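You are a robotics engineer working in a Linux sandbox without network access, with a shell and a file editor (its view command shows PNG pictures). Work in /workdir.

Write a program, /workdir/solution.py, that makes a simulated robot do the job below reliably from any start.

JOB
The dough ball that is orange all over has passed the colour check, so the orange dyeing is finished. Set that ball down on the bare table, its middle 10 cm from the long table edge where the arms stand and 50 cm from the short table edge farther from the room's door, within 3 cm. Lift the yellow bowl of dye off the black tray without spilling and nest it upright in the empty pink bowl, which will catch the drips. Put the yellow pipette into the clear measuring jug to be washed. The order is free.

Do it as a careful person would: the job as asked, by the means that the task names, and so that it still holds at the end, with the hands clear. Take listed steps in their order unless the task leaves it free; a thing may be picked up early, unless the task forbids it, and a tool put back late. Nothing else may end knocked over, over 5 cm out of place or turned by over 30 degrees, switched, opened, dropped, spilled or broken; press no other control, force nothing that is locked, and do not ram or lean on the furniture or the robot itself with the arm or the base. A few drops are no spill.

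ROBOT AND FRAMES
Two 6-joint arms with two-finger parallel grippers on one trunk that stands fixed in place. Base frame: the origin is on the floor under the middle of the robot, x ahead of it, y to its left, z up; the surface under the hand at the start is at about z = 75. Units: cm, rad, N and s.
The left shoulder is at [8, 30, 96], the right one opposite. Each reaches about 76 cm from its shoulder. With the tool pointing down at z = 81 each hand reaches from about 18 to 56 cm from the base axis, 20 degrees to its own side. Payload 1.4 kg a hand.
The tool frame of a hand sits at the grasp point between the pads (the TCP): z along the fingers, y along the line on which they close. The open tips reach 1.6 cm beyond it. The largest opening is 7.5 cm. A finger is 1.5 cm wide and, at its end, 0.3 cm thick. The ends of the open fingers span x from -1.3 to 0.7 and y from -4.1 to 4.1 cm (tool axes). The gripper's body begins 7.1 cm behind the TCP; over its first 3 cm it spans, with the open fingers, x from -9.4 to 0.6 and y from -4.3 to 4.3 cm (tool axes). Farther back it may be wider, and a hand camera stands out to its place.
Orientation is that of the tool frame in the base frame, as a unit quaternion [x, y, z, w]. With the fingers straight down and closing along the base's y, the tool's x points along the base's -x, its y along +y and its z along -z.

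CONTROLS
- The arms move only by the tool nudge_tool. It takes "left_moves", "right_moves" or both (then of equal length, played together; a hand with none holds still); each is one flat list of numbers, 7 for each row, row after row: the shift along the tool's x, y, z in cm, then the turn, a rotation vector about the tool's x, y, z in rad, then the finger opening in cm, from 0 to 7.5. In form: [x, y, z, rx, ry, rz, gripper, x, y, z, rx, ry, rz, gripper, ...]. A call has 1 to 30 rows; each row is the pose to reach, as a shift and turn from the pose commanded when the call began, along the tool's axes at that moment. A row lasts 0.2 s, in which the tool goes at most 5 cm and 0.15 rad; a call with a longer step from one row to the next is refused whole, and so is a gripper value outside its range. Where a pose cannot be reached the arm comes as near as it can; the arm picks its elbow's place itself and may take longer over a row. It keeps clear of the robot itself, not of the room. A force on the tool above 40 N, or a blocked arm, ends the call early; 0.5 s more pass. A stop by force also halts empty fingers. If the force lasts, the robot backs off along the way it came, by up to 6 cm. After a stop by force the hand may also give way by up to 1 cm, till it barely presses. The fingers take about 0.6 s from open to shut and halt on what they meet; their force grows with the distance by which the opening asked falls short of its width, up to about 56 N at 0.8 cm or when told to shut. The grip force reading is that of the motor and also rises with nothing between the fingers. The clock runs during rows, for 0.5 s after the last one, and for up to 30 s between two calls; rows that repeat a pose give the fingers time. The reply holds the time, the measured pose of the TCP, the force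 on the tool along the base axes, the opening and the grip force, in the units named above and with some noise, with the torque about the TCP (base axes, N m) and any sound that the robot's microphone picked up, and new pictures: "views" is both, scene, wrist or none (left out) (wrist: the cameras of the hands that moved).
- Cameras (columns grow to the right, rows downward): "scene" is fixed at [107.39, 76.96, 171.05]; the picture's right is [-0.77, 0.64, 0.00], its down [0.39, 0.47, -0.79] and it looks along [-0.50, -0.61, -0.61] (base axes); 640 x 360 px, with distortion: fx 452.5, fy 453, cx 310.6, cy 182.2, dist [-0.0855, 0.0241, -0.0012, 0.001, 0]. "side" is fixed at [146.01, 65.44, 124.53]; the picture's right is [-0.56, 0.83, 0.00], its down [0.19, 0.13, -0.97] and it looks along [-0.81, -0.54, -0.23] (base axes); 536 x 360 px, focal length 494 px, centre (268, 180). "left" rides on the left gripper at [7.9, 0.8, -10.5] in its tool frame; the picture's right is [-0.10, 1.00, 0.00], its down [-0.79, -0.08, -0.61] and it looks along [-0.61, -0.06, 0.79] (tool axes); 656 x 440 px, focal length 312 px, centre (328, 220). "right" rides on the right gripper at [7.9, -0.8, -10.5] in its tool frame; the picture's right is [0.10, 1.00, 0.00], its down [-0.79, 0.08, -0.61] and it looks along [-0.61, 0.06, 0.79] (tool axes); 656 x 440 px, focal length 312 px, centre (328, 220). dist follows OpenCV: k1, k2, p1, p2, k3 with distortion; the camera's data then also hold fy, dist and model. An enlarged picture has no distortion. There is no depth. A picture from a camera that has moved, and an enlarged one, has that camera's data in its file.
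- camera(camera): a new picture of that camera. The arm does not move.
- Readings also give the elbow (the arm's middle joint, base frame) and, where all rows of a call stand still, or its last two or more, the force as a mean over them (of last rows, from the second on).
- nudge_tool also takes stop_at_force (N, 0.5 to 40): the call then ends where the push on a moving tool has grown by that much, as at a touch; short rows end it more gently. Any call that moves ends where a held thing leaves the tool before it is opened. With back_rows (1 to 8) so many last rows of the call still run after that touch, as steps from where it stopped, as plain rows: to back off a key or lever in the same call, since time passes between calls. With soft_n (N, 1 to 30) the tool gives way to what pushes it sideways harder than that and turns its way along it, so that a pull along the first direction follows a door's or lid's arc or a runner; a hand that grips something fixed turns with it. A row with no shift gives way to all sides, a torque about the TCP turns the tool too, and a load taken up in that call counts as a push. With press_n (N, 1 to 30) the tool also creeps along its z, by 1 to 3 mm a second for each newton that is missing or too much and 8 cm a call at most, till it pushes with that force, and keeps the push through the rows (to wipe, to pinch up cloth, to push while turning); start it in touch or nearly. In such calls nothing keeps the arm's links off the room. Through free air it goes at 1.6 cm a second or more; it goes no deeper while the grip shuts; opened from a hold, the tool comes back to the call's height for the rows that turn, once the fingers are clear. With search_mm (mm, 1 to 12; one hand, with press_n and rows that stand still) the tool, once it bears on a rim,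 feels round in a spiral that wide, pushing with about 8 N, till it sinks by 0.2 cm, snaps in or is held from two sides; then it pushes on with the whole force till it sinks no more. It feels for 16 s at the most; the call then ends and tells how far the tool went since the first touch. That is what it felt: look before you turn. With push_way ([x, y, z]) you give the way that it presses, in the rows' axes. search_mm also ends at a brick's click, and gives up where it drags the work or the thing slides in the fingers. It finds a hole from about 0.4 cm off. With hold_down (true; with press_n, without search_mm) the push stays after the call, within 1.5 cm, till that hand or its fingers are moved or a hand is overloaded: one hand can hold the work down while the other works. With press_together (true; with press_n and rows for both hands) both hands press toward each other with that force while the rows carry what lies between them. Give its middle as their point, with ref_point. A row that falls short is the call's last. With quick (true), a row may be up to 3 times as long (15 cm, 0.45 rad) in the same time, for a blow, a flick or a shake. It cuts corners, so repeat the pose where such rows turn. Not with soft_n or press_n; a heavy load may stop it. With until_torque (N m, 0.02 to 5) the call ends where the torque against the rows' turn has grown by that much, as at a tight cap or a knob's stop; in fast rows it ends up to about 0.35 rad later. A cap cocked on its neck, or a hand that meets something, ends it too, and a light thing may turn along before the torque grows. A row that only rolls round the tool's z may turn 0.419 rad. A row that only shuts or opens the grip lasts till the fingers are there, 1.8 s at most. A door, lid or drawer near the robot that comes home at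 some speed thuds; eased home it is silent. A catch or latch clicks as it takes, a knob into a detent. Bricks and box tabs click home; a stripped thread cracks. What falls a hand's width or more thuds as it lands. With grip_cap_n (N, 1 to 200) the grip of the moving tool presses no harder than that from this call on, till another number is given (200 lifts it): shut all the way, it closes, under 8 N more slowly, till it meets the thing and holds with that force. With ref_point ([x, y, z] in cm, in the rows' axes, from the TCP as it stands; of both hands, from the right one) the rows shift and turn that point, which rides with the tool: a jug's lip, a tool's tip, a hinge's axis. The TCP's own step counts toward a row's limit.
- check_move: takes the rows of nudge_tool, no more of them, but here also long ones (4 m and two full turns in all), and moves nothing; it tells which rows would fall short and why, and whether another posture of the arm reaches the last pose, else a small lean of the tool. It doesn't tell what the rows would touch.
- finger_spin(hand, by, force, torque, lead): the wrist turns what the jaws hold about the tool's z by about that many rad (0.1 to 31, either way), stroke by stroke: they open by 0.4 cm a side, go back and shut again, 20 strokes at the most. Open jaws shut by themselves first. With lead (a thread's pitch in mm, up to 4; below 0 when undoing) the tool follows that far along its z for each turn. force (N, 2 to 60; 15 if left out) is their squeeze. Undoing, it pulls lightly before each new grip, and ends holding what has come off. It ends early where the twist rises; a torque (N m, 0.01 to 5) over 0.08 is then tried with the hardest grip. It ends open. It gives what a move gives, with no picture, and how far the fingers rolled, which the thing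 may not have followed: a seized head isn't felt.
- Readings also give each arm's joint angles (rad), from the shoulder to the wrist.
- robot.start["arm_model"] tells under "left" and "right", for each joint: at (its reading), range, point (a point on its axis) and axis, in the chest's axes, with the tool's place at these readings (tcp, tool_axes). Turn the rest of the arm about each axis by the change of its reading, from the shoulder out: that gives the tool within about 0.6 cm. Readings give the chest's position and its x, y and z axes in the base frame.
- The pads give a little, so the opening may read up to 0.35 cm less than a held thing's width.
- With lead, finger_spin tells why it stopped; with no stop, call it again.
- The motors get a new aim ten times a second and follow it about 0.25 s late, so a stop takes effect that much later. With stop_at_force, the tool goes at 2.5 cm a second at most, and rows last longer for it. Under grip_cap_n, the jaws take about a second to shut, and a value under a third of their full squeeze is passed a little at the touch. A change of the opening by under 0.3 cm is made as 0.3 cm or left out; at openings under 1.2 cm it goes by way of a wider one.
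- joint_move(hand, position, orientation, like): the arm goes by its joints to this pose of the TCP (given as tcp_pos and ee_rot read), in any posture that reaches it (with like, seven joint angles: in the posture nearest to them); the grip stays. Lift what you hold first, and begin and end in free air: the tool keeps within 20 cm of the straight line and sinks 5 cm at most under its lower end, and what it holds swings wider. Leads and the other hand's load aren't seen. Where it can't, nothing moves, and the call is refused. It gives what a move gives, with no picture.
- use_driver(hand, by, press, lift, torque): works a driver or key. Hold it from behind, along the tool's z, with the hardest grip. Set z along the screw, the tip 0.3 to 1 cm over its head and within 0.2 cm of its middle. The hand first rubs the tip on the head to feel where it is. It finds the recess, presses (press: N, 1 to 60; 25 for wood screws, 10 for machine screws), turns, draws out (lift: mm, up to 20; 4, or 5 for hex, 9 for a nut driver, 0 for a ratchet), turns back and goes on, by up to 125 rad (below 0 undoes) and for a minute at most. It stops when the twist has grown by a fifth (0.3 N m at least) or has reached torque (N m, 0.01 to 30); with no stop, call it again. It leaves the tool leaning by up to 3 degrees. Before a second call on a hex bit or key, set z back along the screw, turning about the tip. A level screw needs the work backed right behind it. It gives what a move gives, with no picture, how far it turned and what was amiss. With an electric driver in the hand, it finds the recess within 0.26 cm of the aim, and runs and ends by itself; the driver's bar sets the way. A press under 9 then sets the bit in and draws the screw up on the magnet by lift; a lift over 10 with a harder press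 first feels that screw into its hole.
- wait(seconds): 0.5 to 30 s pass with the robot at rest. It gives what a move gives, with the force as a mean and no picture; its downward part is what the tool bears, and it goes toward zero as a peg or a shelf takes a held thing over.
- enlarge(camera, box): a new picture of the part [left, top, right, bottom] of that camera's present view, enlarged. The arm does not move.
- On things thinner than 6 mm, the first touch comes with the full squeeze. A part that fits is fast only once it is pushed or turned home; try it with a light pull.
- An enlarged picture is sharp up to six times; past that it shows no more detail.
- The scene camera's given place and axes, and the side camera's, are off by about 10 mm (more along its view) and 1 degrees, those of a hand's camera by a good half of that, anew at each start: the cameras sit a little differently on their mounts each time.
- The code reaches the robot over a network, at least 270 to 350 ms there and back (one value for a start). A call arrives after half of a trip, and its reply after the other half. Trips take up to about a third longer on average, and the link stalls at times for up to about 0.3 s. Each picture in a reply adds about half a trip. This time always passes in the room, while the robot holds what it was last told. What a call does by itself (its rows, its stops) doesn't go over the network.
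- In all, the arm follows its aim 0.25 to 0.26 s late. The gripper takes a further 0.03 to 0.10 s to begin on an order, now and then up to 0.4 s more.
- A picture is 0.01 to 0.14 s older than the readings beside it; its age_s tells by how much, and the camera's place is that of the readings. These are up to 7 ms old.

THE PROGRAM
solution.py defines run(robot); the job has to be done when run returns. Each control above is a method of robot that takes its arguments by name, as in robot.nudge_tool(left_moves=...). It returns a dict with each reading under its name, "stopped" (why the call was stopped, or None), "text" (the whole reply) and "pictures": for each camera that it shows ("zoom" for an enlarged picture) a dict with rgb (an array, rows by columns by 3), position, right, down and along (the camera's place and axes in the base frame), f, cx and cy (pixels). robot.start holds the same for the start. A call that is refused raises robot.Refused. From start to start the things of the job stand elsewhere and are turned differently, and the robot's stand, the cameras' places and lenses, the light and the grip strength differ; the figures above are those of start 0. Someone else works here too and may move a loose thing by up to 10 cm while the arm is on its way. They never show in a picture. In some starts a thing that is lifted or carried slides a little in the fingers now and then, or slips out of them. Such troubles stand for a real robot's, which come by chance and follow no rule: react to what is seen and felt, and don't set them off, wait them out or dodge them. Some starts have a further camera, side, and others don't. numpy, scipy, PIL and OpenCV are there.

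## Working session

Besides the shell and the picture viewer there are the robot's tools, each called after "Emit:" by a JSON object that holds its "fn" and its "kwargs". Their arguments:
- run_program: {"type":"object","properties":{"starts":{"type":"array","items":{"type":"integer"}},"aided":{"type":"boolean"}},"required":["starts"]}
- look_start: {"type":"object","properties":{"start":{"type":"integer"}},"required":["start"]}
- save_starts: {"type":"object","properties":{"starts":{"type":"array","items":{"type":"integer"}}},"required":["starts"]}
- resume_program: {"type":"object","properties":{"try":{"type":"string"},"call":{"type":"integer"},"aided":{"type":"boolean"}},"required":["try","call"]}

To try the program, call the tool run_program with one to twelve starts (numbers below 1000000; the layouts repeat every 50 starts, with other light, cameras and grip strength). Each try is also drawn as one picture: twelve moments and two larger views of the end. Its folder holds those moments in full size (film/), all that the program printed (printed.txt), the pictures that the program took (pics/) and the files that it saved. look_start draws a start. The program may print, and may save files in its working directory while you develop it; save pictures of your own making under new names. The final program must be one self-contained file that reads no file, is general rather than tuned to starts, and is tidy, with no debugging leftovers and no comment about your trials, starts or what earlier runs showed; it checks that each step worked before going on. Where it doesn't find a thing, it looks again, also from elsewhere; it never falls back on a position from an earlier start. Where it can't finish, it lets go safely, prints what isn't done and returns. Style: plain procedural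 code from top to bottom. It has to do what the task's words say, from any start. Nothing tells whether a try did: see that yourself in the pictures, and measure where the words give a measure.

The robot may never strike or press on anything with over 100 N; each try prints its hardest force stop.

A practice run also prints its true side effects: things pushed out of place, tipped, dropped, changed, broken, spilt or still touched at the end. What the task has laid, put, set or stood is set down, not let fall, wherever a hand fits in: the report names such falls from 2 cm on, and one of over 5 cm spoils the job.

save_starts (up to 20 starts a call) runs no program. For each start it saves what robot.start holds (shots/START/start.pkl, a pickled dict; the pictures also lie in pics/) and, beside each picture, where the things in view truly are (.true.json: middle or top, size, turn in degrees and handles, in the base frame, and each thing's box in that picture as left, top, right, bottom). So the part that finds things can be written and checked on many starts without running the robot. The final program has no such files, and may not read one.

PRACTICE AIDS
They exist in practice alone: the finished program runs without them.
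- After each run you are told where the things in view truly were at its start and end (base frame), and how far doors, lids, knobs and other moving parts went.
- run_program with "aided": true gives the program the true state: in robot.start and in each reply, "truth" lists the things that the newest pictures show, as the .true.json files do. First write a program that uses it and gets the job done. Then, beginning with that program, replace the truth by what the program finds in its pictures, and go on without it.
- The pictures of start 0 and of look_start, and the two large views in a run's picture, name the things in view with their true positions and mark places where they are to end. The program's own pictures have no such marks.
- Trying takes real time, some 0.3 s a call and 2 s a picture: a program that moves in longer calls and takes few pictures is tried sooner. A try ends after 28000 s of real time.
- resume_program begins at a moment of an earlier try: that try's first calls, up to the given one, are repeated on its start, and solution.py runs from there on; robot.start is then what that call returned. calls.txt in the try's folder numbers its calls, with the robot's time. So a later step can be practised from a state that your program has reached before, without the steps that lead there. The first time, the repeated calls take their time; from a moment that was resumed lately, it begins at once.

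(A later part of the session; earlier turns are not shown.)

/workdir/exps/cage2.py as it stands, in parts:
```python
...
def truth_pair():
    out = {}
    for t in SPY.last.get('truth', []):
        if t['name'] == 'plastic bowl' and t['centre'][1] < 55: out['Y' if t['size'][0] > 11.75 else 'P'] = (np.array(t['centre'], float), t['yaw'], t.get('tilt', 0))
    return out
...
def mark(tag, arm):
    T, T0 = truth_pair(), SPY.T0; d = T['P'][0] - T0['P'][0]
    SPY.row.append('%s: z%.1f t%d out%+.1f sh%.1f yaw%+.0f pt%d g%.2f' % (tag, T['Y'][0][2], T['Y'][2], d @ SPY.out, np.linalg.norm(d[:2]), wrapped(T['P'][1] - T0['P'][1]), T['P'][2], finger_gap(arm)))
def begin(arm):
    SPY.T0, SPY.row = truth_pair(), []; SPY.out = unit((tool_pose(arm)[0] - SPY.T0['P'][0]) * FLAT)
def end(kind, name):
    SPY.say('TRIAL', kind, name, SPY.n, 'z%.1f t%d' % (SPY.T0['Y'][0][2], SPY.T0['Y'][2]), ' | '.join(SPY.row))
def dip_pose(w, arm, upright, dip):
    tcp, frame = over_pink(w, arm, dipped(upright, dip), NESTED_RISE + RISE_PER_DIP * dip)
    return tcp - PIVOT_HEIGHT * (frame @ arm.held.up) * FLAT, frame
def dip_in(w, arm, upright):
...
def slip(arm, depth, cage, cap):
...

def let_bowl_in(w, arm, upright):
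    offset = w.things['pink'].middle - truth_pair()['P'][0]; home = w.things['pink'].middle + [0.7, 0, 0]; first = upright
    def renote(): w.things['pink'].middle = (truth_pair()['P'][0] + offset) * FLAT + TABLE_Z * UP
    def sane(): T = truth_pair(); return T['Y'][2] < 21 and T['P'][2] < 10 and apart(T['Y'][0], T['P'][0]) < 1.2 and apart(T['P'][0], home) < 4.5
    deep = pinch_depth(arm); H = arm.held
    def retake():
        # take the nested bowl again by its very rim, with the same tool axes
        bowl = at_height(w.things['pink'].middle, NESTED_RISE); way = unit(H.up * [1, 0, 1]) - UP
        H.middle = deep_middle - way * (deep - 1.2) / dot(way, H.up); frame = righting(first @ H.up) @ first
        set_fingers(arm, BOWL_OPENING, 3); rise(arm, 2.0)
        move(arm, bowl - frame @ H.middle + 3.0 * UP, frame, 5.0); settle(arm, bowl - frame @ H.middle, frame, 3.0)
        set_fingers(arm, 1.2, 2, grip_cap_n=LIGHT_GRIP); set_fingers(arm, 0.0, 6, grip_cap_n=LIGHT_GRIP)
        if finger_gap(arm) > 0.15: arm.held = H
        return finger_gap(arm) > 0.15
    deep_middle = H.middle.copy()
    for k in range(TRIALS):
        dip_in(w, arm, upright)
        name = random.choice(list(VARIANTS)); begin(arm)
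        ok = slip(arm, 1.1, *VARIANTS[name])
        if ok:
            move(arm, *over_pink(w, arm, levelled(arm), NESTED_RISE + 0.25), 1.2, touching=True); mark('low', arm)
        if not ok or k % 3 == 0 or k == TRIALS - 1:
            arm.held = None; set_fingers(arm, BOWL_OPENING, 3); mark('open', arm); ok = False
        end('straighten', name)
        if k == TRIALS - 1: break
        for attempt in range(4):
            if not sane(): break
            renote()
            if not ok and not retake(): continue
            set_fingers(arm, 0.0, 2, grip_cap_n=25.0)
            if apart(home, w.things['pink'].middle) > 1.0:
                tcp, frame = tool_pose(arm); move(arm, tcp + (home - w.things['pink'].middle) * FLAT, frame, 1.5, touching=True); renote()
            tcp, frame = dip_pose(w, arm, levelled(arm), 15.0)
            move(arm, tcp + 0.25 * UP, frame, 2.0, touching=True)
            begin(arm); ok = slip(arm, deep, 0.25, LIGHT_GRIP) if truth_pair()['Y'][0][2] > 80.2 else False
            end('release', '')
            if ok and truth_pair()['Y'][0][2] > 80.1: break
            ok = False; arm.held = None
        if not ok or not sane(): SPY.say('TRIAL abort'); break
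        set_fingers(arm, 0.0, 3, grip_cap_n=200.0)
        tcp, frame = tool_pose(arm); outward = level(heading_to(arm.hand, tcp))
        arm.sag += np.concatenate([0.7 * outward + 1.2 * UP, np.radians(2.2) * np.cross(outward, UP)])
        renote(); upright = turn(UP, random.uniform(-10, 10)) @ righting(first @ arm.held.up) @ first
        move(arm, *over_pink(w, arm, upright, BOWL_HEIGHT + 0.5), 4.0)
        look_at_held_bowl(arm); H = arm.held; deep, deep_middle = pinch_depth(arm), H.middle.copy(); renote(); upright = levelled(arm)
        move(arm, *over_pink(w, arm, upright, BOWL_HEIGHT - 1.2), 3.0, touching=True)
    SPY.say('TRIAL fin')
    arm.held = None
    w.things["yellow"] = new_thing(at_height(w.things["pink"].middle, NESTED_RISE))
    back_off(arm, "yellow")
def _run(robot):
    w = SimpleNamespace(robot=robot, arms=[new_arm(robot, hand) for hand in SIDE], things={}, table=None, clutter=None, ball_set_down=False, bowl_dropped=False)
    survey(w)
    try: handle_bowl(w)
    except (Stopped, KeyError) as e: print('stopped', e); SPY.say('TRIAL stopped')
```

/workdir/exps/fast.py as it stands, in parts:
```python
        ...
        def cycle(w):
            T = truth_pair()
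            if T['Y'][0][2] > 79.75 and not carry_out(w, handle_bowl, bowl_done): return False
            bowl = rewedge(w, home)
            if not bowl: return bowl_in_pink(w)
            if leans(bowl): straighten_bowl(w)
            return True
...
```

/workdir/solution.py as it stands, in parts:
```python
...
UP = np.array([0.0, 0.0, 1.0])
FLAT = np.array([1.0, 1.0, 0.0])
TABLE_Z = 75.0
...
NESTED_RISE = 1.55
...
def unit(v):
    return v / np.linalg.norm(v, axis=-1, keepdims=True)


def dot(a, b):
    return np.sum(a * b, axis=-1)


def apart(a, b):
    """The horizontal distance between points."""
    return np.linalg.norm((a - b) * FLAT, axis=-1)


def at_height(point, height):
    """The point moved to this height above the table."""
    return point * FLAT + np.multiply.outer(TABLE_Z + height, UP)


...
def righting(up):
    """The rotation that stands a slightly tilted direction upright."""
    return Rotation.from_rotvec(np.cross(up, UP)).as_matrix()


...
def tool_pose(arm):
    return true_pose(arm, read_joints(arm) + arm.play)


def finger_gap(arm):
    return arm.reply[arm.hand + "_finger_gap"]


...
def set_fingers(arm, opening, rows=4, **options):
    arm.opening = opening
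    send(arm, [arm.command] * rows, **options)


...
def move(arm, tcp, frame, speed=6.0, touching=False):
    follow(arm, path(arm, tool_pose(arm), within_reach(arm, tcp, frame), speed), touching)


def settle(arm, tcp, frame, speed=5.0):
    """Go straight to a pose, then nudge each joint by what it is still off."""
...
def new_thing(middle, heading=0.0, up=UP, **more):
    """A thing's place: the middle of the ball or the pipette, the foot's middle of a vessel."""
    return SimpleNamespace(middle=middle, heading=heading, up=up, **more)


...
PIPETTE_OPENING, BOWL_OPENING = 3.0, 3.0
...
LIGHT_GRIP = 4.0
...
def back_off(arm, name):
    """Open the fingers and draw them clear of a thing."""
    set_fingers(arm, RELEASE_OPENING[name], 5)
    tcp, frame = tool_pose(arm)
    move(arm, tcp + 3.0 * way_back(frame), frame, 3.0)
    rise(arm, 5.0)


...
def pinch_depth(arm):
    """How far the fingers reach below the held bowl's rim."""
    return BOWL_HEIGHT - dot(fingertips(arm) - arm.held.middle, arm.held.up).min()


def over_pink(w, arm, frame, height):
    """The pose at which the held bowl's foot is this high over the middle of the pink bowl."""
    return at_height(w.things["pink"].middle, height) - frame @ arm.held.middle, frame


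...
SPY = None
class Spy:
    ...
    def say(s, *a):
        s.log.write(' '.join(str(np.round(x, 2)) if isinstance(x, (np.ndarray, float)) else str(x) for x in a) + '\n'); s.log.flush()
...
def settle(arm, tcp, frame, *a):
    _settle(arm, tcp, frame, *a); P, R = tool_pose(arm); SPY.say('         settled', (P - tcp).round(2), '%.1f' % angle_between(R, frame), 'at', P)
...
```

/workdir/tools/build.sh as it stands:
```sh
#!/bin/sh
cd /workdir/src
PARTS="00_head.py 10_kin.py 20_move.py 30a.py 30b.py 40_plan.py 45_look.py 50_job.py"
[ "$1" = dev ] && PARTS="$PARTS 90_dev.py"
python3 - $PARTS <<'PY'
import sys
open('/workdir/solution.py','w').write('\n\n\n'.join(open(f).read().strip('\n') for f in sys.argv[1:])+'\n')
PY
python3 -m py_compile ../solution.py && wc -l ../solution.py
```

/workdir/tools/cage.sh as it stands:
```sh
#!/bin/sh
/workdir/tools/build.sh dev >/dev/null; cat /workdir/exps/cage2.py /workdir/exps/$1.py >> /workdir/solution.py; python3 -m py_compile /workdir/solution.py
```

```bash
cd /workdir && grep -n -B22 -A6 '^482 ' runs/068_start510/log.txt | cut -c1-230 | sed 's/_run>handle_bowl>nest_bowl>//' ; echo; grep -n 'TRUE pink' runs/068_start519/log.txt | tail -8; grep -B8 -A1 'TRUE pink .* 2.7\]' runs/068_start519/log.txt | cut -c1-200 | head -30; ls runs/068_start519; cat runs/068_start519/printed.txt
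```

```text
892-   HELD [ 2.04 -4.04  4.12] foot [41.01 26.09 83.42] tilt [0.32 0.12] depth 3.78
893-   SEEN pink middle=[41.57 26.06 74.93] cover=0.56 fill=0.6 score=0.33
894-473 1291.6 l move 14 [39.1 30.3 82.5] D24.8 t29 r-25 F [0 0 0] gap 0.42 59.7  
895-      TRUE yellow [41.3 26.1 82.3] -153.0 2
896-         miss [-0.1 -0.   0. ] 0.6 sag [ 0.7 -0.1  0.9]
897-474 1298.5 l let_bowl_in>move 30 [39.2 30.3 82.6] D27.3 t27 r-25 F [-4  1 -1] gap 0.42 60.1  
898-      TRUE yellow [41.3 26.1 81.2] -154.0 15
899-475 1300.5 l let_bowl_in>move 6 [39.2 30.3 82.6] D27.5 t27 r-25 F [-3  1 -2] gap 0.42 59.6  
900-         miss [-0.1 -0.1  0.3] 0.5 sag [ 0.7 -0.1  0.9]
901-476 1303.3 l let_bowl_in>move 10 [39.1 30.4 82.2] D27.2 t27 r-25 F [0 1 2] gap 0.42 59.7  
902-      TRUE yellow [41.2 26.3 80.7] -154.0 17
903-      TRUE pink [41.3 26.  77.7] -100.0 
904-         miss [ 0.3 -0.   0.7] 1.0 sag [ 0.7 -0.1  0.9]
905-477 1305.0 l let_bowl_in>shift_to_rim>set_fingers 4 [39.1 30.4 82.2] D27.2 t27 r-25 F [-2  1  2] gap 0.48 6.7  
906-478 1306.8 l let_bowl_in>shift_to_rim>set_fingers 3 [39.1 30.5 82.2] D27.2 t27 r-25 F [0 1 0] gap 0.78 0.0  
907-479 1311.3 l let_bowl_in>shift_to_rim>move 18 [38.5 30.  85. ] D27.9 t27 r-26 F [ 1  2 -2] gap 0.78 0.1  
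908-         miss [ 0.  -0.1  0. ] 0.2 sag [0. 0. 0.]
909-480 1313.3 l let_bowl_in>shift_to_rim>set_fingers 5 [38.4 30.  85. ] D28.0 t27 r-26 F [0 1 0] gap 0.36 23.9  
910-      TRUE yellow [40.9 26.1 80.7] -157.0 17
911-      TRUE pink [41.  25.9 77.8] -98.0 1
912-481 1320.2 l let_bowl_in>move 30 [38.2 30.5 84.2] D26.5 t26 r-25 F [ 2 -1  1] gap 0.36 24.6  
913-      TRUE yellow [40.8 26.  80.3] -157.0 11
914:482 1324.1 l let_bowl_in>move 30 [38.6 30.6 83.7] D24.9 t29 r-24 F [ 0  0 -1] gap 0.0 31.9 stopped in row 17 (left hand): the held thing left the tool; the commanded pose is now the measured one 
915-      TRUE yellow [ 84.3 -30.3 137.3] -163.0 123
916-      TRUE pink [41.9 25.2 77.7] -105.0 
917-483 1325.2 joint_move None let_bowl_in>move>stay
918-      TRUE yellow [ 151.4 -141.5    5.1] -41.0 75
919-484 1327.0 l _run>free_hands>set_fingers 4 [38.7 30.5 83.7] D24.9 t29 r-24 F [0 0 0] gap 2.01 0.2  
920-      TRUE yellow [ 130.9 -134.6    5. ] 133.0 73

780:      TRUE pink [35.5 23.1 77.7] -29.0 
785:      TRUE pink [35.4 23.4 77.7] -31.0 
816:      TRUE pink [34.7 23.4 77.8] -31.0 16
824:      TRUE pink [34.9 23.2 77.8] -33.0 15
827:      TRUE pink [35.7 24.1 78. ] -20.0 15
830:      TRUE pink [34.3 24.6 77.8] -60.0 2
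834:      TRUE pink [11.7 29.5  3.2] -49.0 7
837:      TRUE pink [12.4 29.7  2.9] -21.0 2
calls.txt
cp_handle_ball_26.pkl
cp_handle_bowl_136.pkl
cp_handle_bowl_195.pkl
cp_handle_bowl_256.pkl
cp_handle_bowl_319.pkl
cp_handle_bowl_389.pkl
cp_handle_bowl_459.pkl
cp_handle_bowl_47.pkl
cp_let_bowl_in_159.pkl
cp_let_bowl_in_219.pkl
cp_let_bowl_in_278.pkl
cp_let_bowl_in_343.pkl
cp_let_bowl_in_412.pkl
cp_let_bowl_in_70.pkl
cp_nest_bowl_154.pkl
cp_nest_bowl_214.pkl
cp_nest_bowl_273.pkl
cp_nest_bowl_337.pkl
cp_nest_bowl_407.pkl
cp_nest_bowl_65.pkl
film
film.png
log.pkl
log.txt
pics
printed.txt
solution.py
start.pkl
survey.pkl
```

```bash
cd /workdir && python3 - <<'E'
import re,glob
out=[]
for d in sorted(glob.glob('runs/068_*')):
    L=[l for l in open(d+'/log.txt') if re.match(r'\d',l)]
    for i,l in enumerate(L):
        if 'shift_to_rim>move' in l and 'shift_to_rim>set_fingers' in L[i+1]:
            g=lambda s:tuple(map(float,re.search(r'gap (\S+) (\S+)',s).groups()))
            out.append((g(L[i+1]),g(L[i-2]),g(L[i+2])))
for o in sorted(out): print('%.2f/%.0f'%o[0],'(%.2f/%.0f)'%o[1],'%.2f/%.0f'%o[2],end=' ; ')
E
echo; sed -n '/^def hand_outline/,/^def /p' src/10_kin.py src/30a.py src/30b.py | head -30
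```

```text
0.00/0 (0.49/7) 3.00/0 ; 0.00/0 (0.49/8) 3.00/0 ; 0.00/0 (0.58/7) 3.01/0 ; 0.00/0 (0.47/8) 3.00/0 ; 0.00/2 (0.44/6) 3.00/0 ; 0.00/45 (0.66/6) 2.99/0 ; 0.00/46 (0.54/9) 3.00/0 ; 0.02/0 (0.51/6) 3.02/0 ; 0.03/0 (0.51/6) 3.03/0 ; 0.08/0 (0.52/6) 2.98/0 ; 0.26/26 (0.42/8) 0.26/26 ; 0.29/5 (0.61/8) 0.29/6 ; 0.29/7 (0.60/41) 0.29/6 ; 0.30/8 (0.64/48) 0.28/7 ; 0.30/29 (0.46/8) 0.29/29 ; 0.32/6 (0.53/7) 0.32/6 ; 0.32/6 (0.53/8) 0.32/7 ; 0.32/7 (0.52/8) 0.33/7 ; 0.32/7 (0.52/6) 0.32/8 ; 0.33/8 (0.43/6) 0.33/8 ; 0.33/22 (0.49/8) 0.32/22 ; 0.34/4 (0.61/6) 0.34/4 ; 0.34/25 (0.57/7) 0.34/25 ; 0.34/27 (0.47/8) 0.37/8 ; 0.36/7 (0.45/8) 0.36/8 ; 0.36/20 (0.51/9) 0.36/20 ; 0.36/24 (0.48/7) 0.36/25 ; 0.37/8 (0.57/6) 0.40/8 ; 0.37/8 (0.52/6) 0.37/9 ; 0.38/7 (0.45/7) 0.38/6 ; 0.38/8 (0.46/6) 0.38/6 ; 0.38/20 (0.50/6) 0.38/18 ; 0.39/9 (0.54/7) 0.39/7 ; 0.39/21 (0.51/7) 0.39/21 ; 0.40/8 (0.43/8) 0.41/9 ; 0.40/19 (0.53/7) 0.43/7 ; 0.42/7 (0.55/6) 0.43/7 ; 0.42/7 (0.60/7) 0.42/8 ; 0.43/6 (0.43/8) 0.43/7 ; 0.43/7 (0.49/7) 0.43/8 ; 0.43/8 (0.47/9) 0.43/8 ; 0.43/9 (0.46/6) 0.46/6 ; 0.43/9 (0.43/6) 0.43/9 ; 0.44/8 (0.46/6) 0.43/8 ; 0.45/7 (0.51/8) 0.45/7 ; 0.45/7 (0.48/6) 0.45/7 ; 0.45/7 (0.48/8) 0.45/6 ; 0.45/7 (0.42/7) 0.45/7 ; 0.45/7 (0.42/8) 0.45/6 ; 0.45/7 (0.48/8) 0.43/7 ; 0.45/8 (0.45/7) 0.45/8 ; 0.45/8 (0.51/7) 0.42/7 ; 0.46/7 (0.46/8) 0.46/7 ; 0.46/8 (0.47/6) 0.46/8 ; 0.46/8 (0.46/6) 0.46/8 ; 0.47/8 (0.54/8) 0.47/8 ; 0.47/8 (0.57/6) 0.48/6 ; 
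def hand_outline(hand, opening):
    """Points on the fingers, then on the gripper's body and the camera, in tool axes."""
    points = []
    for z, thick, back in [(1.6, 0.3, -1.0), (0.6, 0.4, -1.3), (-0.4, 0.55, -1.6), (-1.4, 0.8, -2.1),
                           (-2.4, 1.15, -2.7), (-3.4, 1.5, -3.5), (-4.4, 1.85, -4.6), (-5.4, 2.15, -6.2)]:
        for side in (-1, 1):
            points += [(0.7, side * opening / 2, z), (0.7, side * (opening / 2 + thick), z),
                       (back, side * (opening / 2 + 0.6 * thick), z)]
    half = max(4.6, opening / 2 + 2.5)
    for z in np.linspace(-6.5, -10.0, 4):
        points += [(x, y, z) for x in np.linspace(-9.4, 0.6, 6) for y in (-half, half)]
        points += [(x, y, z) for x in (-9.4, 0.6) for y in np.linspace(-half, half, 7)[1:-1]]
    for z in (-13.0, -17.0):
        points += [(-HAND_OFFSET + 3.2 * np.cos(a), 3.2 * np.sin(a), z) for a in np.arange(6) * np.pi / 3]
    y = 0.9 * SIDE[hand]
    points += [(x, y, -11.7) for x in (1.0, 3.0, 5.0, 7.0)]
    points += [(9.1 + dx, y + dy, -12.1 + dz) for dy in (-1.2, 1.2)
               for dx, dz in [(1.7, 0.2), (-1.7, -0.2), (-0.2, 1.7), (0.2, -1.7)]]
    return np.array(points)


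def placed(points, tcp, frame):
```

```bash
cd /workdir && grep -B9 -A24 '^249 ' runs/068_start523/log.txt | cut -c1-170 | sed 's/_run>handle_bowl>nest_bowl>//'; python3 - <<'E'
import re,glob,numpy as np
y=[];s=[]
for d in glob.glob('/workdir/runs/068_*'):
    for l in open(d+'/log.txt'):
        m=re.match(r'TRIAL let_bowl_in \d+ shift (\S+) yaw (\S+)',l)
        if m: s.append(float(m[1])); y.append(abs(float(m[2])))
print(len(y),sorted(y)[-12:],sorted(s)[-8:])
E
```

```text
246 694.9 l settle>settle 5 [42.4 37.5 87.5] D29.8 t32 r-16 F [ 0  0 -1] gap 0.4 60.3  
      TRUE yellow [44.5 32.9 86.7] -55.0 2
         settled [-0.    0.08  0.07] 0.4 at [42.35 37.32 87.3 ]
247 None camera left look_at_held_bowl
   HELD [ 2.12 -4.05  4.18] foot [44.69 32.93 83.6 ] tilt [-0.1  -0.59] depth 3.65
   SEEN pink middle=[45.   32.79 74.86] cover=0.44 fill=1.0 score=0.44
248 699.5 l move 14 [42.6 37.4 83.4] D28.3 t32 r-17 F [0 0 0] gap 0.4 60.1  
      TRUE yellow [44.8 32.9 82.6] -55.0 1
         miss [-0.1 -0.   0.2] 0.1 sag [ 0.9 -0.1  1.1]
249 706.4 l let_bowl_in>move 30 [42.7 37.1 83.1] D29.8 t29 r-16 F [-2  0 -2] gap 0.4 59.9  
      TRUE yellow [44.7 32.9 81.2] -55.0 15
250 707.6 l let_bowl_in>move 2 [42.7 37.1 83.1] D29.8 t29 r-16 F [-2  0 -1] gap 0.4 60.4  
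         miss [-0.  -0.   0.4] 0.4 sag [ 0.9 -0.1  1.1]
251 710.7 l let_bowl_in>move 11 [42.6 37.1 82.6] D29.5 t29 r-16 F [0 1 1] gap 0.4 60.4  
      TRUE yellow [44.6 32.8 80.7] -56.0 15
      TRUE pink [44.8 32.6 77.7] -6.0 
         miss [ 0.4 -0.1  0.8] 1.5 sag [ 0.9 -0.1  1.1]
252 712.4 l let_bowl_in>shift_to_rim>set_fingers 4 [42.6 37.1 82.6] D29.5 t29 r-16 F [1 0 2] gap 0.43 8.2  
253 714.4 l let_bowl_in>shift_to_rim>set_fingers 3 [42.6 37.1 82.6] D29.5 t29 r-16 F [0 0 0] gap 0.66 0.0  
254 718.7 l let_bowl_in>shift_to_rim>move 17 [41.9 36.8 85.2] D29.9 t29 r-16 F [-1  0 -3] gap 0.66 0.1  
         miss [-0.1  0.1 -0. ] 0.3 sag [0. 0. 0.]
255 721.3 l let_bowl_in>shift_to_rim>set_fingers 5 [42.  36.8 85.3] D30.0 t29 r-16 F [1 1 0] gap 0.43 6.5  
      TRUE yellow [44.3 32.8 80.6] -60.0 17
      TRUE pink [44.3 32.7 77.9] -20.0 2
256 728.3 l let_bowl_in>move 30 [41.7 37.6 84. ] D28.5 t29 r-16 F [1 0 2] gap 0.43 6.7  
      TRUE yellow [44.2 32.8 80.1] -60.0 8
257 734.0 l let_bowl_in>move 24 [41.5 37.8 83. ] D27.4 t31 r-16 F [ 0 -1  2] gap 0.43 6.2  
      TRUE yellow [44.3 32.7 79.6] -60.0 3
         miss [-0.3  0.  -0.3] 0.5 sag [0. 0. 0.]
258 736.1 l let_bowl_in>back_off>set_fingers 5 [41.5 37.7 82.9] D27.4 t31 r-15 F [ 1 -1  2] gap 3.04 0.0  
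      TRUE yellow [44.3 32.6 79.3] -59.0 
259 739.2 l let_bowl_in>back_off>move 11 [40.7 37.6 85.8] D27.9 t31 r-15 F [ 0  1 -2] gap 3.04 0.1  
260 742.0 l let_bowl_in>back_off>rise>move 10 [40.7 37.6 90.9] D30.5 t31 r-15 F [ 0  0 -2] gap 3.04 0.0  
TRIAL let_bowl_in 260 shift 0.6 yaw -12 end 79.3 t0
56 [6.0, 6.0, 7.0, 7.0, 8.0, 8.0, 9.0, 10.0, 11.0, 12.0, 12.0, 14.0] [0.8, 0.8, 0.8, 0.8, 0.9, 0.9, 1.2, 1.3]
```

```bash
cd /workdir && python3 - <<'E'
s=open('exps/cage2.py').read()
head=s[:s.index('def let_bowl_in')]; tail=s[s.index('def _run(robot)'):]
body='''
def let_bowl_in(w, arm, upright):
    offset = w.things['pink'].middle - truth_pair()['P'][0]; home = w.things['pink'].middle + [1.5, 0, 0]
    def renote(): w.things['pink'].middle = (truth_pair()['P'][0] + offset) * FLAT + TABLE_Z * UP
    def sane():
        T = truth_pair(); return len(T) == 2 and T['Y'][2] < 21 and T['P'][2] < 10 and apart(T['Y'][0], T['P'][0]) < 1.2 and apart(T['P'][0], home) < 5.5
    deep = pinch_depth(arm); H = arm.held; deep_middle = H.middle.copy(); way = unit(H.up * [1, 0, 1]) - UP
    frame = righting(upright @ H.up) @ upright
    def retake(depth):
        bowl = at_height(w.things['pink'].middle, NESTED_RISE); arm.held = None
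        H.middle = deep_middle - way * (deep - depth) / dot(way, H.up)
        set_fingers(arm, BOWL_OPENING, 3)
        move(arm, bowl - frame @ H.middle + 2.0 * UP, frame, 5.0); settle(arm, bowl - frame @ H.middle, frame, 3.0)
        set_fingers(arm, 1.2, 2, grip_cap_n=LIGHT_GRIP); set_fingers(arm, 0.0, 6, grip_cap_n=LIGHT_GRIP)
        if finger_gap(arm) > 0.15: arm.held = H
        return finger_gap(arm) > 0.15
    dip_in(w, arm, upright); begin(arm); depth = 1.1
    try:
        ok = slip(arm, depth, 0.25, LIGHT_GRIP)
        if ok:
            g = arm.reply[arm.hand + '_grasp_force']; set_fingers(arm, 0.0, 4, grip_cap_n=LIGHT_GRIP); SPY.say('RECAP', g, arm.reply[arm.hand + '_grasp_force'])
            move(arm, *over_pink(w, arm, frame, NESTED_RISE + 0.25), 1.2, touching=True)
    except Stopped: ok = False
    end('first', '')
    for k in range(CYCLES):
        if not sane(): SPY.say('TRIAL abort'); break
        renote(); cap, speed = random.choice([4.0, 25.0]), random.choice([1.2, 2.4]); begin(arm)
        try:
            if not ok or k % 4 == 0:
                depth = random.choice([0.7, 1.1]); ok = retake(depth)
                if not ok: continue
                g = arm.reply[arm.hand + '_grasp_force']; set_fingers(arm, 0.0, 4, grip_cap_n=LIGHT_GRIP); SPY.say('RECAP', g, arm.reply[arm.hand + '_grasp_force'])
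            set_fingers(arm, 0.0, 3, grip_cap_n=cap)
            if apart(home, w.things['pink'].middle) > 1.2:
                tcp, axes = tool_pose(arm); move(arm, tcp + (home - w.things['pink'].middle) * FLAT, axes, 2.0, touching=True); renote()
            move(arm, *dip_pose(w, arm, frame, 11.0), 3.0, touching=True); mark('up', arm); renote()
            tcp, axes = over_pink(w, arm, frame, NESTED_RISE + 0.25)
            move(arm, tcp + np.random.uniform(-0.25, 0.25, 3), axes, speed, touching=True); mark('low', arm)
        except Stopped:
            ok = False; arm.held = None; mark('STOP', arm)
        end('cycle', 'd%.1f c%.0f v%.1f f%.0f' % (depth, cap, speed, arm.reply[arm.hand + '_grasp_force']))
    SPY.say('TRIAL fin')
    arm.held = None
    w.things["yellow"] = new_thing(at_height(w.things["pink"].middle, NESTED_RISE))
    back_off(arm, "yellow")
CYCLES = 30
'''
open('exps/cycle.py','w').write(head+body+tail)
E
sh tools/build.sh dev >/dev/null; cat exps/cycle.py >> solution.py; python3 -m py_compile solution.py
```

```text
(no output)
```

Emit:
{"fn": "run_program", "kwargs": {"starts": [600,604,606,610,612,623,635,638], "aided": true}}

```text
start 600: the program ran to its end; ended at 765 s after 239 calls; force stops 0; side effects: none; picture: runs/069_start600/film.png
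truly, at the start (base frame, cm): all-orange dough ball middle [63.0, 20.0, 77.7], turned 90.0 degrees; craft table middle [102.0, 20.0, 37.5], turned 90.0 degrees; plastic bowl middle [66.0, 9.0, 78.0], turned 90.0 degrees; plastic bowl middle [46.2, 30.7, 77.7], turned 88.0 degrees; yellow pipette middle [45.0, 7.3, 75.5], turned -90.0 degrees; measuring jug middle [65.5, -20.0, 82.2], turned 0.0 degrees; scrap of dried leaf middle [50.8, 18.2, 75.2], turned 90.0 degrees; dark dried chickpea middle [51.3, 9.8, 75.3], turned 90.0 degrees; dark dried chickpea middle [50.1, 7.9, 75.4], turned 90.0 degrees; steel mixing bowl middle [57.0, -54.0, 80.2], turned 90.0 degrees; yellow pipette bulb middle [45.4, 1.9, 75.7], slid to -0.0 (shut 0.0, open 0.6); orange-dotted dough ball middle [70.5, 22.0, 77.4], turned 90.0 degrees; dark dried chickpea middle [59.4, -4.1, 75.4], turned 90.0 degrees; lid middle [47.5, 67.0, 86.1], turned 98.0 degrees; orange-flecked dough ball middle [72.5, 13.2, 77.4], turned 90.0 degrees; dye bottle middle [47.5, 67.0, 80.8], turned 98.0 degrees
truly, at the end (base frame, cm): all-orange dough ball middle [63.0, 20.0, 77.7], turned 90.0 degrees; craft table middle [102.0, 20.0, 37.5], turned 90.0 degrees; plastic bowl middle [47.1, 29.6, 79.3], turned 81.0 degrees; plastic bowl middle [47.1, 29.6, 77.7], turned 81.0 degrees; measuring jug middle [65.5, -20.0, 82.2], turned 0.0 degrees; scrap of dried leaf middle [50.8, 18.2, 75.2], turned 90.0 degrees; lid middle [47.5, 67.0, 86.1], turned 98.0 degrees; dye bottle middle [47.5, 67.0, 80.8], turned 98.0 degrees; orange-dotted dough ball middle [70.5, 22.0, 77.4], turned 90.0 degrees; steel mixing bowl middle [57.0, -54.0, 80.2], turned 90.0 degrees; split dough ball middle [77.1, 28.1, 77.4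], turned 90.0 degrees; lid middle [48.7, 73.8, 86.1], turned 80.0 degrees; orange-flecked dough ball middle [72.5, 13.2, 77.4], turned 90.0 degrees; dye bottle middle [48.7, 73.8, 80.8], turned 80.0 degrees; plastic bowl middle [63.5, 70.0, 77.7], turned 90.0 degrees; blue-patched dough ball middle [77.2, 14.9, 77.5], turned 90.0 degrees
truly, parts that move: yellow pipette bulb slides from 0 (shut) to 6 (open) mm: -0 at the start, -0 to -0 on the way, -0 at the end; red-stained pipette bulb slides from 0 (shut) to 6 (open) mm: -0 at the start, -0 to -0 on the way, -0 at the end; kitchen scale tare button slides from 0 (shut) to 2 (open) mm: -0 at the start, -0 to -0 on the way, -0 at the end

start 604: the program ran to its end; ended at 789 s after 240 calls; force stops 0; side effects: spilled 28 ml or g; pink bowl was pushed out of place; something was spilt; picture: runs/069_start604/film.png
truly, at the start (base frame, cm): all-orange dough ball middle [63.0, 20.0, 77.7], turned 90.0 degrees; craft table middle [102.0, 20.0, 37.5], turned 90.0 degrees; plastic bowl middle [66.0, 9.0, 78.0], turned 90.0 degrees; plastic bowl middle [46.2, 32.6, 77.7], turned -168.0 degrees; yellow pipette middle [47.2, -11.1, 75.5], turned -65.0 degrees; measuring jug middle [65.5, -20.0, 82.2], turned 0.0 degrees; scrap of dried leaf middle [50.8, 18.2, 75.2], turned 90.0 degrees; dark dried chickpea middle [51.3, 9.8, 75.3], turned 90.0 degrees; dark dried chickpea middle [50.1, 7.9, 75.4], turned 90.0 degrees; steel mixing bowl middle [57.0, -54.0, 80.2], turned 90.0 degrees; orange-dotted dough ball middle [70.5, 22.0, 77.4], turned 90.0 degrees; dark dried chickpea middle [59.4, -4.1, 75.4], turned 90.0 degrees; lid middle [47.5, 67.0, 86.1], turned 98.0 degrees; dye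 bottle middle [47.5, 67.0, 80.8], turned 98.0 degrees; orange-flecked dough ball middle [72.5, 13.2, 77.4], turned 90.0 degrees; split dough ball middle [77.1, 28.1, 77.4], turned 90.0 degrees
truly, at the end (base frame, cm): all-orange dough ball middle [63.0, 20.0, 77.7], turned 90.0 degrees; craft table middle [102.0, 20.0, 37.5], turned 90.0 degrees; plastic bowl middle [46.1, 31.4, 79.3], turned -49.0 degrees; plastic bowl middle [46.1, 31.4, 77.7], turned 51.0 degrees; yellow pipette middle [47.2, -11.1, 75.5], turned -65.0 degrees; measuring jug middle [65.5, -20.0, 82.2], turned 0.0 degrees; scrap of dried leaf middle [50.8, 18.2, 75.2], turned 90.0 degrees; lid middle [47.5, 67.0, 86.1], turned 98.0 degrees; dye bottle middle [47.5, 67.0, 80.8], turned 98.0 degrees; orange-dotted dough ball middle [70.5, 22.0, 77.4], turned 90.0 degrees; steel mixing bowl middle [57.0, -54.0, 80.2], turned 90.0 degrees; split dough ball middle [77.1, 28.1, 77.4], turned 90.0 degrees; lid middle [48.7, 73.8, 86.1], turned 80.0 degrees; orange-flecked dough ball middle [72.5, 13.2, 77.4], turned 90.0 degrees; dye bottle middle [48.7, 73.8, 80.8], turned 80.0 degrees; plastic bowl middle [63.5, 70.0, 77.7], turned 90.0 degrees
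truly, parts that move: yellow pipette bulb slides from 0 (shut) to 6 (open) mm: -0 at the start, -0 to -0 on the way, -0 at the end

start 606: the program ran to its end; ended at 819 s after 246 calls; force stops 0; side effects: spilled 14 ml or g; something was spilt; picture: runs/069_start606/film.png
truly, at the start (base frame, cm): all-orange dough ball middle [68.0, 20.0, 77.7], turned 90.0 degrees; craft table middle [107.0, 20.0, 37.5], turned 90.0 degrees; plastic bowl middle [71.0, 9.0, 78.0], turned 90.0 degrees; plastic bowl middle [50.8, 32.9, 77.7], turned 112.0 degrees; yellow pipette middle [50.3, 3.6, 75.5], turned 88.0 degrees; measuring jug middle [70.5, -20.0, 82.2], turned 0.0 degrees; scrap of dried leaf middle [55.8, 18.2, 75.2], turned 90.0 degrees; yellow pipette bulb middle [50.1, 9.0, 75.7], slid to -0.0 (shut 0.0, open 0.6); dark dried chickpea middle [56.3, 9.8, 75.3], turned 90.0 degrees; dark dried chickpea middle [55.1, 7.9, 75.4], turned 90.0 degrees; steel mixing bowl middle [62.0, -54.0, 80.2], turned 90.0 degrees; dark dried chickpea middle [64.4, -4.1, 75.4], turned 90.0 degrees; orange-dotted dough ball middle [75.5, 22.0, 77.4], turned 90.0 degrees; lid middle [52.5, 67.0, 86.1], turned 98.0 degrees; dye bottle middle [52.5, 67.0, 80.8], turned 98.0 degrees; orange-flecked dough ball middle [77.5, 13.2, 77.4], turned 90.0 degrees
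truly, at the end (base frame, cm): all-orange dough ball middle [68.0, 20.0, 77.7], turned 90.0 degrees; craft table middle [107.0, 20.0, 37.5], turned 90.0 degrees; plastic bowl middle [50.1, 32.3, 79.3], turned 41.0 degrees; plastic bowl middle [50.1, 32.3, 77.7], turned 61.0 degrees; yellow pipette middle [50.3, 3.6, 75.5], turned 88.0 degrees; measuring jug middle [70.5, -20.0, 82.2], turned 0.0 degrees; scrap of dried leaf middle [55.8, 18.2, 75.2], turned 90.0 degrees; lid middle [52.5, 67.0, 86.1], turned 98.0 degrees; dye bottle middle [52.5, 67.0, 80.8], turned 98.0 degrees; orange-dotted dough ball middle [75.5, 22.0, 77.4], turned 90.0 degrees; lid middle [53.7, 73.8, 86.1], turned 80.0 degrees; dye bottle middle [53.7, 73.8, 80.8], turned 80.0 degrees; split dough ball middle [82.1, 28.1, 77.4], turned 90.0 degrees; steel mixing bowl middle [62.0, -54.0, 80.2], turned 90.0 degrees; orange-flecked dough ball middle [77.5, 13.2, 77.4], turned 90.0 degrees; plastic bowl middle [68.5, 70.0, 77.7], turned 90.0 degrees
truly, parts that move: yellow pipette bulb slides from 0 (shut) to 6 (open) mm: -0 at the start, -0 to -0 on the way, -0 at the end; red-stained pipette bulb slides from 0 (shut) to 6 (open) mm: -0 at the start, -0 to -0 on the way, -0 at the end

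start 610: the program ran to its end; ended at 774 s after 236 calls; force stops 0; side effects: none; picture: runs/069_start610/film.png
truly, at the start (base frame, cm): all-orange dough ball middle [63.0, 20.0, 77.7], turned 90.0 degrees; craft table middle [102.0, 20.0, 37.5], turned 90.0 degrees; plastic bowl middle [66.0, 9.0, 78.0], turned 90.0 degrees; plastic bowl middle [45.0, 30.3, 77.7], turned -97.0 degrees; yellow pipette middle [45.0, 3.8, 75.5], turned 104.0 degrees; measuring jug middle [65.5, -20.0, 82.2], turned 0.0 degrees; scrap of dried leaf middle [50.8, 18.2, 75.2], turned 90.0 degrees; yellow pipette bulb middle [43.4, 9.0, 75.7], slid to -0.0 (shut 0.0, open 0.6); dark dried chickpea middle [51.3, 9.8, 75.3], turned 90.0 degrees; dark dried chickpea middle [50.1, 7.9, 75.4], turned 90.0 degrees; steel mixing bowl middle [57.0, -54.0, 80.2], turned 90.0 degrees; orange-dotted dough ball middle [70.5, 22.0, 77.4], turned 90.0 degrees; dark dried chickpea middle [59.4, -4.1, 75.4], turned 90.0 degrees; lid middle [47.5, 67.0, 86.1], turned 98.0 degrees; dye bottle middle [47.5, 67.0, 80.8], turned 98.0 degrees; orange-flecked dough ball middle [72.5, 13.2, 77.4], turned 90.0 degrees
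truly, at the end (base frame, cm): all-orange dough ball middle [63.0, 20.0, 77.7], turned 90.0 degrees; craft table middle [102.0, 20.0, 37.5], turned 90.0 degrees; plastic bowl middle [45.3, 28.4, 79.3], turned 62.0 degrees; plastic bowl middle [45.3, 28.4, 77.7], turned -118.0 degrees; measuring jug middle [65.5, -20.0, 82.2], turned 0.0 degrees; scrap of dried leaf middle [50.8, 18.2, 75.2], turned 90.0 degrees; lid middle [47.5, 67.0, 86.1], turned 98.0 degrees; orange-dotted dough ball middle [70.5, 22.0, 77.4], turned 90.0 degrees; dye bottle middle [47.5, 67.0, 80.8], turned 98.0 degrees; steel mixing bowl middle [57.0, -54.0, 80.2], turned 90.0 degrees; split dough ball middle [77.1, 28.1, 77.4], turned 90.0 degrees; orange-flecked dough ball middle [72.5, 13.2, 77.4], turned 90.0 degrees; lid middle [48.7, 73.8, 86.1], turned 80.0 degrees; dye bottle middle [48.7, 73.8, 80.8], turned 80.0 degrees; blue-patched dough ball middle [77.2, 14.9, 77.5], turned 90.0 degrees; plastic bowl middle [63.5, 70.0, 77.7], turned 90.0 degrees
truly, parts that move: yellow pipette bulb slides from 0 (shut) to 6 (open) mm: -0 at the start, -0 to -0 on the way, -0 at the end; red-stained pipette bulb slides from 0 (shut) to 6 (open) mm: -0 at the start, -0 to -0 on the way, -0 at the end; kitchen scale tare button slides from 0 (shut) to 2 (open) mm: -0 at the start, -0 to -0 on the way, -0 at the end

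start 612: the program ran to its end; ended at 834 s after 246 calls; force stops 0; side effects: spilled 5 ml or g; pink bowl was pushed out of place; something was spilt; picture: runs/069_start612/film.png
truly, at the start (base frame, cm): all-orange dough ball middle [63.0, 25.0, 77.7], turned 90.0 degrees; craft table middle [102.0, 25.0, 37.5], turned 90.0 degrees; plastic bowl middle [66.0, 14.0, 78.0], turned 90.0 degrees; plastic bowl middle [45.4, 37.2, 77.7], turned 14.0 degrees; yellow pipette middle [46.8, 4.9, 75.5], turned 141.0 degrees; measuring jug middle [65.5, -15.0, 82.2], turned 0.0 degrees; scrap of dried leaf middle [50.8, 23.2, 75.2], turned 90.0 degrees; dark dried chickpea middle [51.3, 14.8, 75.3], turned 90.0 degrees; dark dried chickpea middle [50.1, 12.9, 75.4], turned 90.0 degrees; yellow pipette bulb middle [42.3, 7.9, 75.7], slid to -0.0 (shut 0.0, open 0.6); steel mixing bowl middle [57.0, -49.0, 80.2], turned 90.0 degrees; orange-dotted dough ball middle [70.5, 27.0, 77.4], turned 90.0 degrees; orange-flecked dough ball middle [72.5, 18.2, 77.4], turned 90.0 degrees; dark dried chickpea middle [59.4, 0.9, 75.4], turned 90.0 degrees; kitchen scale middle [77.0, -29.5, 75.9], turned 94.0 degrees; split dough ball middle [77.1, 33.1, 77.4], turned 90.0 degrees
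truly, at the end (base frame, cm): all-orange dough ball middle [63.0, 25.0, 77.7], turned 90.0 degrees; craft table middle [102.0, 25.0, 37.5], turned 90.0 degrees; plastic bowl middle [44.5, 35.9, 79.3], turned 22.0 degrees; plastic bowl middle [44.5, 35.9, 77.7], turned -58.0 degrees; yellow pipette middle [46.8, 4.9, 75.5], turned 141.0 degrees; measuring jug middle [65.5, -15.0, 82.2], turned 0.0 degrees; scrap of dried leaf middle [50.8, 23.2, 75.2], turned 90.0 degrees; lid middle [47.5, 72.0, 86.1], turned 98.0 degrees; steel mixing bowl middle [57.0, -49.0, 80.2], turned 90.0 degrees; dye bottle middle [47.5, 72.0, 80.8], turned 98.0 degrees; orange-dotted dough ball middle [70.5, 27.0, 77.4], turned 90.0 degrees; split dough ball middle [77.1, 33.1, 77.4], turned 90.0 degrees; lid middle [48.7, 78.8, 86.1], turned 80.0 degrees; orange-flecked dough ball middle [72.5, 18.2, 77.4], turned 90.0 degrees; dye bottle middle [48.7, 78.8, 80.8], turned 80.0 degrees; blue-patched dough ball middle [77.2, 19.9, 77.5], turned 90.0 degrees
truly, parts that move: yellow pipette bulb slides from 0 (shut) to 6 (open) mm: -0 at the start, -0 to -0 on the way, -0 at the end; kitchen scale tare button slides from 0 (shut) to 2 (open) mm: -0 at the start, -0 to -0 on the way, -0 at the end

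start 623: the program ran to its end; ended at 810 s after 242 calls; force stops 0; side effects: spilled 5 ml or g; something was spilt; picture: runs/069_start623/film.png
truly, at the start (base frame, cm): all-orange dough ball middle [63.0, 20.0, 77.7], turned 90.0 degrees; craft table middle [102.0, 20.0, 37.5], turned 90.0 degrees; plastic bowl middle [66.0, 9.0, 78.0], turned 90.0 degrees; plastic bowl middle [45.8, 35.0, 77.7], turned 22.0 degrees; yellow pipette middle [42.5, -7.3, 75.5], turned -110.0 degrees; measuring jug middle [65.5, -20.0, 82.2], turned 0.0 degrees; scrap of dried leaf middle [50.8, 18.2, 75.2], turned 90.0 degrees; yellow pipette bulb middle [41.0, -12.5, 75.7], slid to -0.0 (shut 0.0, open 0.6); dark dried chickpea middle [51.3, 9.8, 75.3], turned 90.0 degrees; dark dried chickpea middle [50.1, 7.9, 75.4], turned 90.0 degrees; steel mixing bowl middle [57.0, -54.0, 80.2], turned 90.0 degrees; orange-dotted dough ball middle [70.5, 22.0, 77.4], turned 90.0 degrees; dark dried chickpea middle [59.4, -4.1, 75.4], turned 90.0 degrees; lid middle [47.5, 67.0, 86.1], turned 98.0 degrees; orange-flecked dough ball middle [72.5, 13.2, 77.4], turned 90.0 degrees; dye bottle middle [47.5, 67.0, 80.8], turned 98.0 degrees
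truly, at the end (base frame, cm): all-orange dough ball middle [63.0, 20.0, 77.7], turned 90.0 degrees; craft table middle [102.0, 20.0, 37.5], turned 90.0 degrees; plastic bowl middle [47.4, 32.7, 79.3], turned 60.0 degrees; plastic bowl middle [47.4, 32.7, 77.7], turned 0.0 degrees; yellow pipette middle [42.5, -7.3, 75.5], turned -110.0 degrees; measuring jug middle [65.5, -20.0, 82.2], turned 0.0 degrees; scrap of dried leaf middle [50.8, 18.2, 75.2], turned 90.0 degrees; lid middle [47.5, 67.0, 86.1], turned 98.0 degrees; dye bottle middle [47.5, 67.0, 80.8], turned 98.0 degrees; steel mixing bowl middle [57.0, -54.0, 80.2], turned 90.0 degrees; orange-dotted dough ball middle [70.5, 22.0, 77.4], turned 90.0 degrees; yellow pipette bulb middle [41.0, -12.5, 75.7], slid to -0.0 (shut 0.0, open 0.6); lid middle [48.7, 73.8, 86.1], turned 80.0 degrees; dye bottle middle [48.7, 73.8, 80.8], turned 80.0 degrees; split dough ball middle [77.1, 28.1, 77.4], turned 90.0 degrees; plastic bowl middle [63.5, 70.0, 77.7], turned 90.0 degrees
truly, parts that move: yellow pipette bulb slides from 0 (shut) to 6 (open) mm: -0 at the start, -0 to -0 on the way, -0 at the end; kitchen scale tare button slides from 0 (shut) to 2 (open) mm: -0 at the start, -0 to -0 on the way, -0 at the end

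start 635: the program ran to its end; ended at 802 s after 245 calls; force stops 0; side effects: spilled 10 ml or g; pink bowl was pushed out of place; something was spilt; picture: runs/069_start635/film.png
truly, at the start (base frame, cm): all-orange dough ball middle [63.0, 15.0, 77.7], turned 90.0 degrees; craft table middle [102.0, 15.0, 37.5], turned 90.0 degrees; plastic bowl middle [66.0, 4.0, 78.0], turned 90.0 degrees; plastic bowl middle [47.3, 23.0, 77.7], turned -92.0 degrees; yellow pipette middle [43.9, -5.3, 75.5], turned 114.0 degrees; measuring jug middle [65.5, -25.0, 82.2], turned 0.0 degrees; scrap of dried leaf middle [50.8, 13.2, 75.2], turned 90.0 degrees; dark dried chickpea middle [51.3, 4.8, 75.3], turned 90.0 degrees; dark dried chickpea middle [50.1, 2.9, 75.4], turned 90.0 degrees; dark dried chickpea middle [59.4, -9.1, 75.4], turned 90.0 degrees; yellow pipette bulb middle [41.4, -0.5, 75.7], slid to -0.0 (shut 0.0, open 0.6); lid middle [47.5, 62.0, 86.1], turned 98.0 degrees; dye bottle middle [47.5, 62.0, 80.8], turned 98.0 degrees; steel mixing bowl middle [57.0, -59.0, 80.2], turned 90.0 degrees; orange-dotted dough ball middle [70.5, 17.0, 77.4], turned 90.0 degrees; split dough ball middle [77.1, 23.1, 77.4], turned 90.0 degrees
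truly, at the end (base frame, cm): all-orange dough ball middle [63.0, 15.0, 77.7], turned 90.0 degrees; craft table middle [102.0, 15.0, 37.5], turned 90.0 degrees; plastic bowl middle [46.8, 21.5, 79.3], turned 51.0 degrees; plastic bowl middle [46.8, 21.5, 77.7], turned -129.0 degrees; yellow pipette middle [43.9, -5.3, 75.5], turned 114.0 degrees; measuring jug middle [65.5, -25.0, 82.2], turned 0.0 degrees; scrap of dried leaf middle [50.8, 13.2, 75.2], turned 90.0 degrees; orange-dotted dough ball middle [70.5, 17.0, 77.4], turned 90.0 degrees; lid middle [47.5, 62.0, 86.1], turned 98.0 degrees; split dough ball middle [77.1, 23.1, 77.4], turned 90.0 degrees; dye bottle middle [47.5, 62.0, 80.8], turned 98.0 degrees; orange-flecked dough ball middle [72.5, 8.2, 77.4], turned 90.0 degrees; steel mixing bowl middle [57.0, -59.0, 80.2], turned 90.0 degrees; blue-patched dough ball middle [77.2, 9.9, 77.5], turned 90.0 degrees; dark dried chickpea middle [59.4, -9.1, 75.4], turned 90.0 degrees; lid middle [48.7, 68.8, 86.1], turned 80.0 degrees
truly, parts that move: yellow pipette bulb slides from 0 (shut) to 6 (open) mm: -0 at the start, -0 to -0 on the way, -0 at the end; red-stained pipette bulb slides from 0 (shut) to 6 (open) mm: -0 at the start, -0 to -0 on the way, -0 at the end; kitchen scale tare button slides from 0 (shut) to 2 (open) mm: -0 at the start, -0 to -0 on the way, -0 at the end

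start 638: the program ran to its end; ended at 765 s after 243 calls; force stops 0; side effects: spilled 4 ml or g; something was spilt; picture: runs/069_start638/film.png
truly, at the start (base frame, cm): all-orange dough ball middle [63.0, 20.0, 77.7], turned 90.0 degrees; craft table middle [102.0, 20.0, 37.5], turned 90.0 degrees; plastic bowl middle [66.0, 9.0, 78.0], turned 90.0 degrees; plastic bowl middle [45.7, 30.6, 77.7], turned -79.0 degrees; yellow pipette middle [45.8, -9.6, 75.5], turned -12.0 degrees; measuring jug middle [65.5, -20.0, 82.2], turned 0.0 degrees; scrap of dried leaf middle [50.8, 18.2, 75.2], turned 90.0 degrees; yellow pipette bulb middle [51.2, -10.4, 75.7], slid to -0.0 (shut 0.0, open 0.6); dark dried chickpea middle [51.3, 9.8, 75.3], turned 90.0 degrees; dark dried chickpea middle [50.1, 7.9, 75.4], turned 90.0 degrees; steel mixing bowl middle [57.0, -54.0, 80.2], turned 90.0 degrees; orange-dotted dough ball middle [70.5, 22.0, 77.4], turned 90.0 degrees; dark dried chickpea middle [59.4, -4.1, 75.4], turned 90.0 degrees; lid middle [47.5, 67.0, 86.1], turned 98.0 degrees; orange-flecked dough ball middle [72.5, 13.2, 77.4], turned 90.0 degrees; dye bottle middle [47.5, 67.0, 80.8], turned 98.0 degrees
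truly, at the end (base frame, cm): all-orange dough ball middle [63.0, 20.0, 77.7], turned 90.0 degrees; craft table middle [102.0, 20.0, 37.5], turned 90.0 degrees; plastic bowl middle [45.8, 30.2, 79.3], turned 46.0 degrees; plastic bowl middle [45.8, 30.2, 77.7], turned -134.0 degrees; yellow pipette middle [45.8, -9.6, 75.5], turned -12.0 degrees; measuring jug middle [65.5, -20.0, 82.2], turned 0.0 degrees; scrap of dried leaf middle [50.8, 18.2, 75.2], turned 90.0 degrees; lid middle [47.5, 67.0, 86.1], turned 98.0 degrees; orange-dotted dough ball middle [70.5, 22.0, 77.4], turned 90.0 degrees; dye bottle middle [47.5, 67.0, 80.8], turned 98.0 degrees; steel mixing bowl middle [57.0, -54.0, 80.2], turned 90.0 degrees; split dough ball middle [77.1, 28.1, 77.4], turned 90.0 degrees; orange-flecked dough ball middle [72.5, 13.2, 77.4], turned 90.0 degrees; lid middle [48.7, 73.8, 86.1], turned 80.0 degrees; dye bottle middle [48.7, 73.8, 80.8], turned 80.0 degrees; blue-patched dough ball middle [77.2, 14.9, 77.5], turned 90.0 degrees
truly, parts that move: yellow pipette bulb slides from 0 (shut) to 6 (open) mm: -0 at the start, -0 to -0 on the way, -0 at the end; red-stained pipette bulb slides from 0 (shut) to 6 (open) mm: -0 at the start, -0 to -0 on the way, -0 at the end
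```

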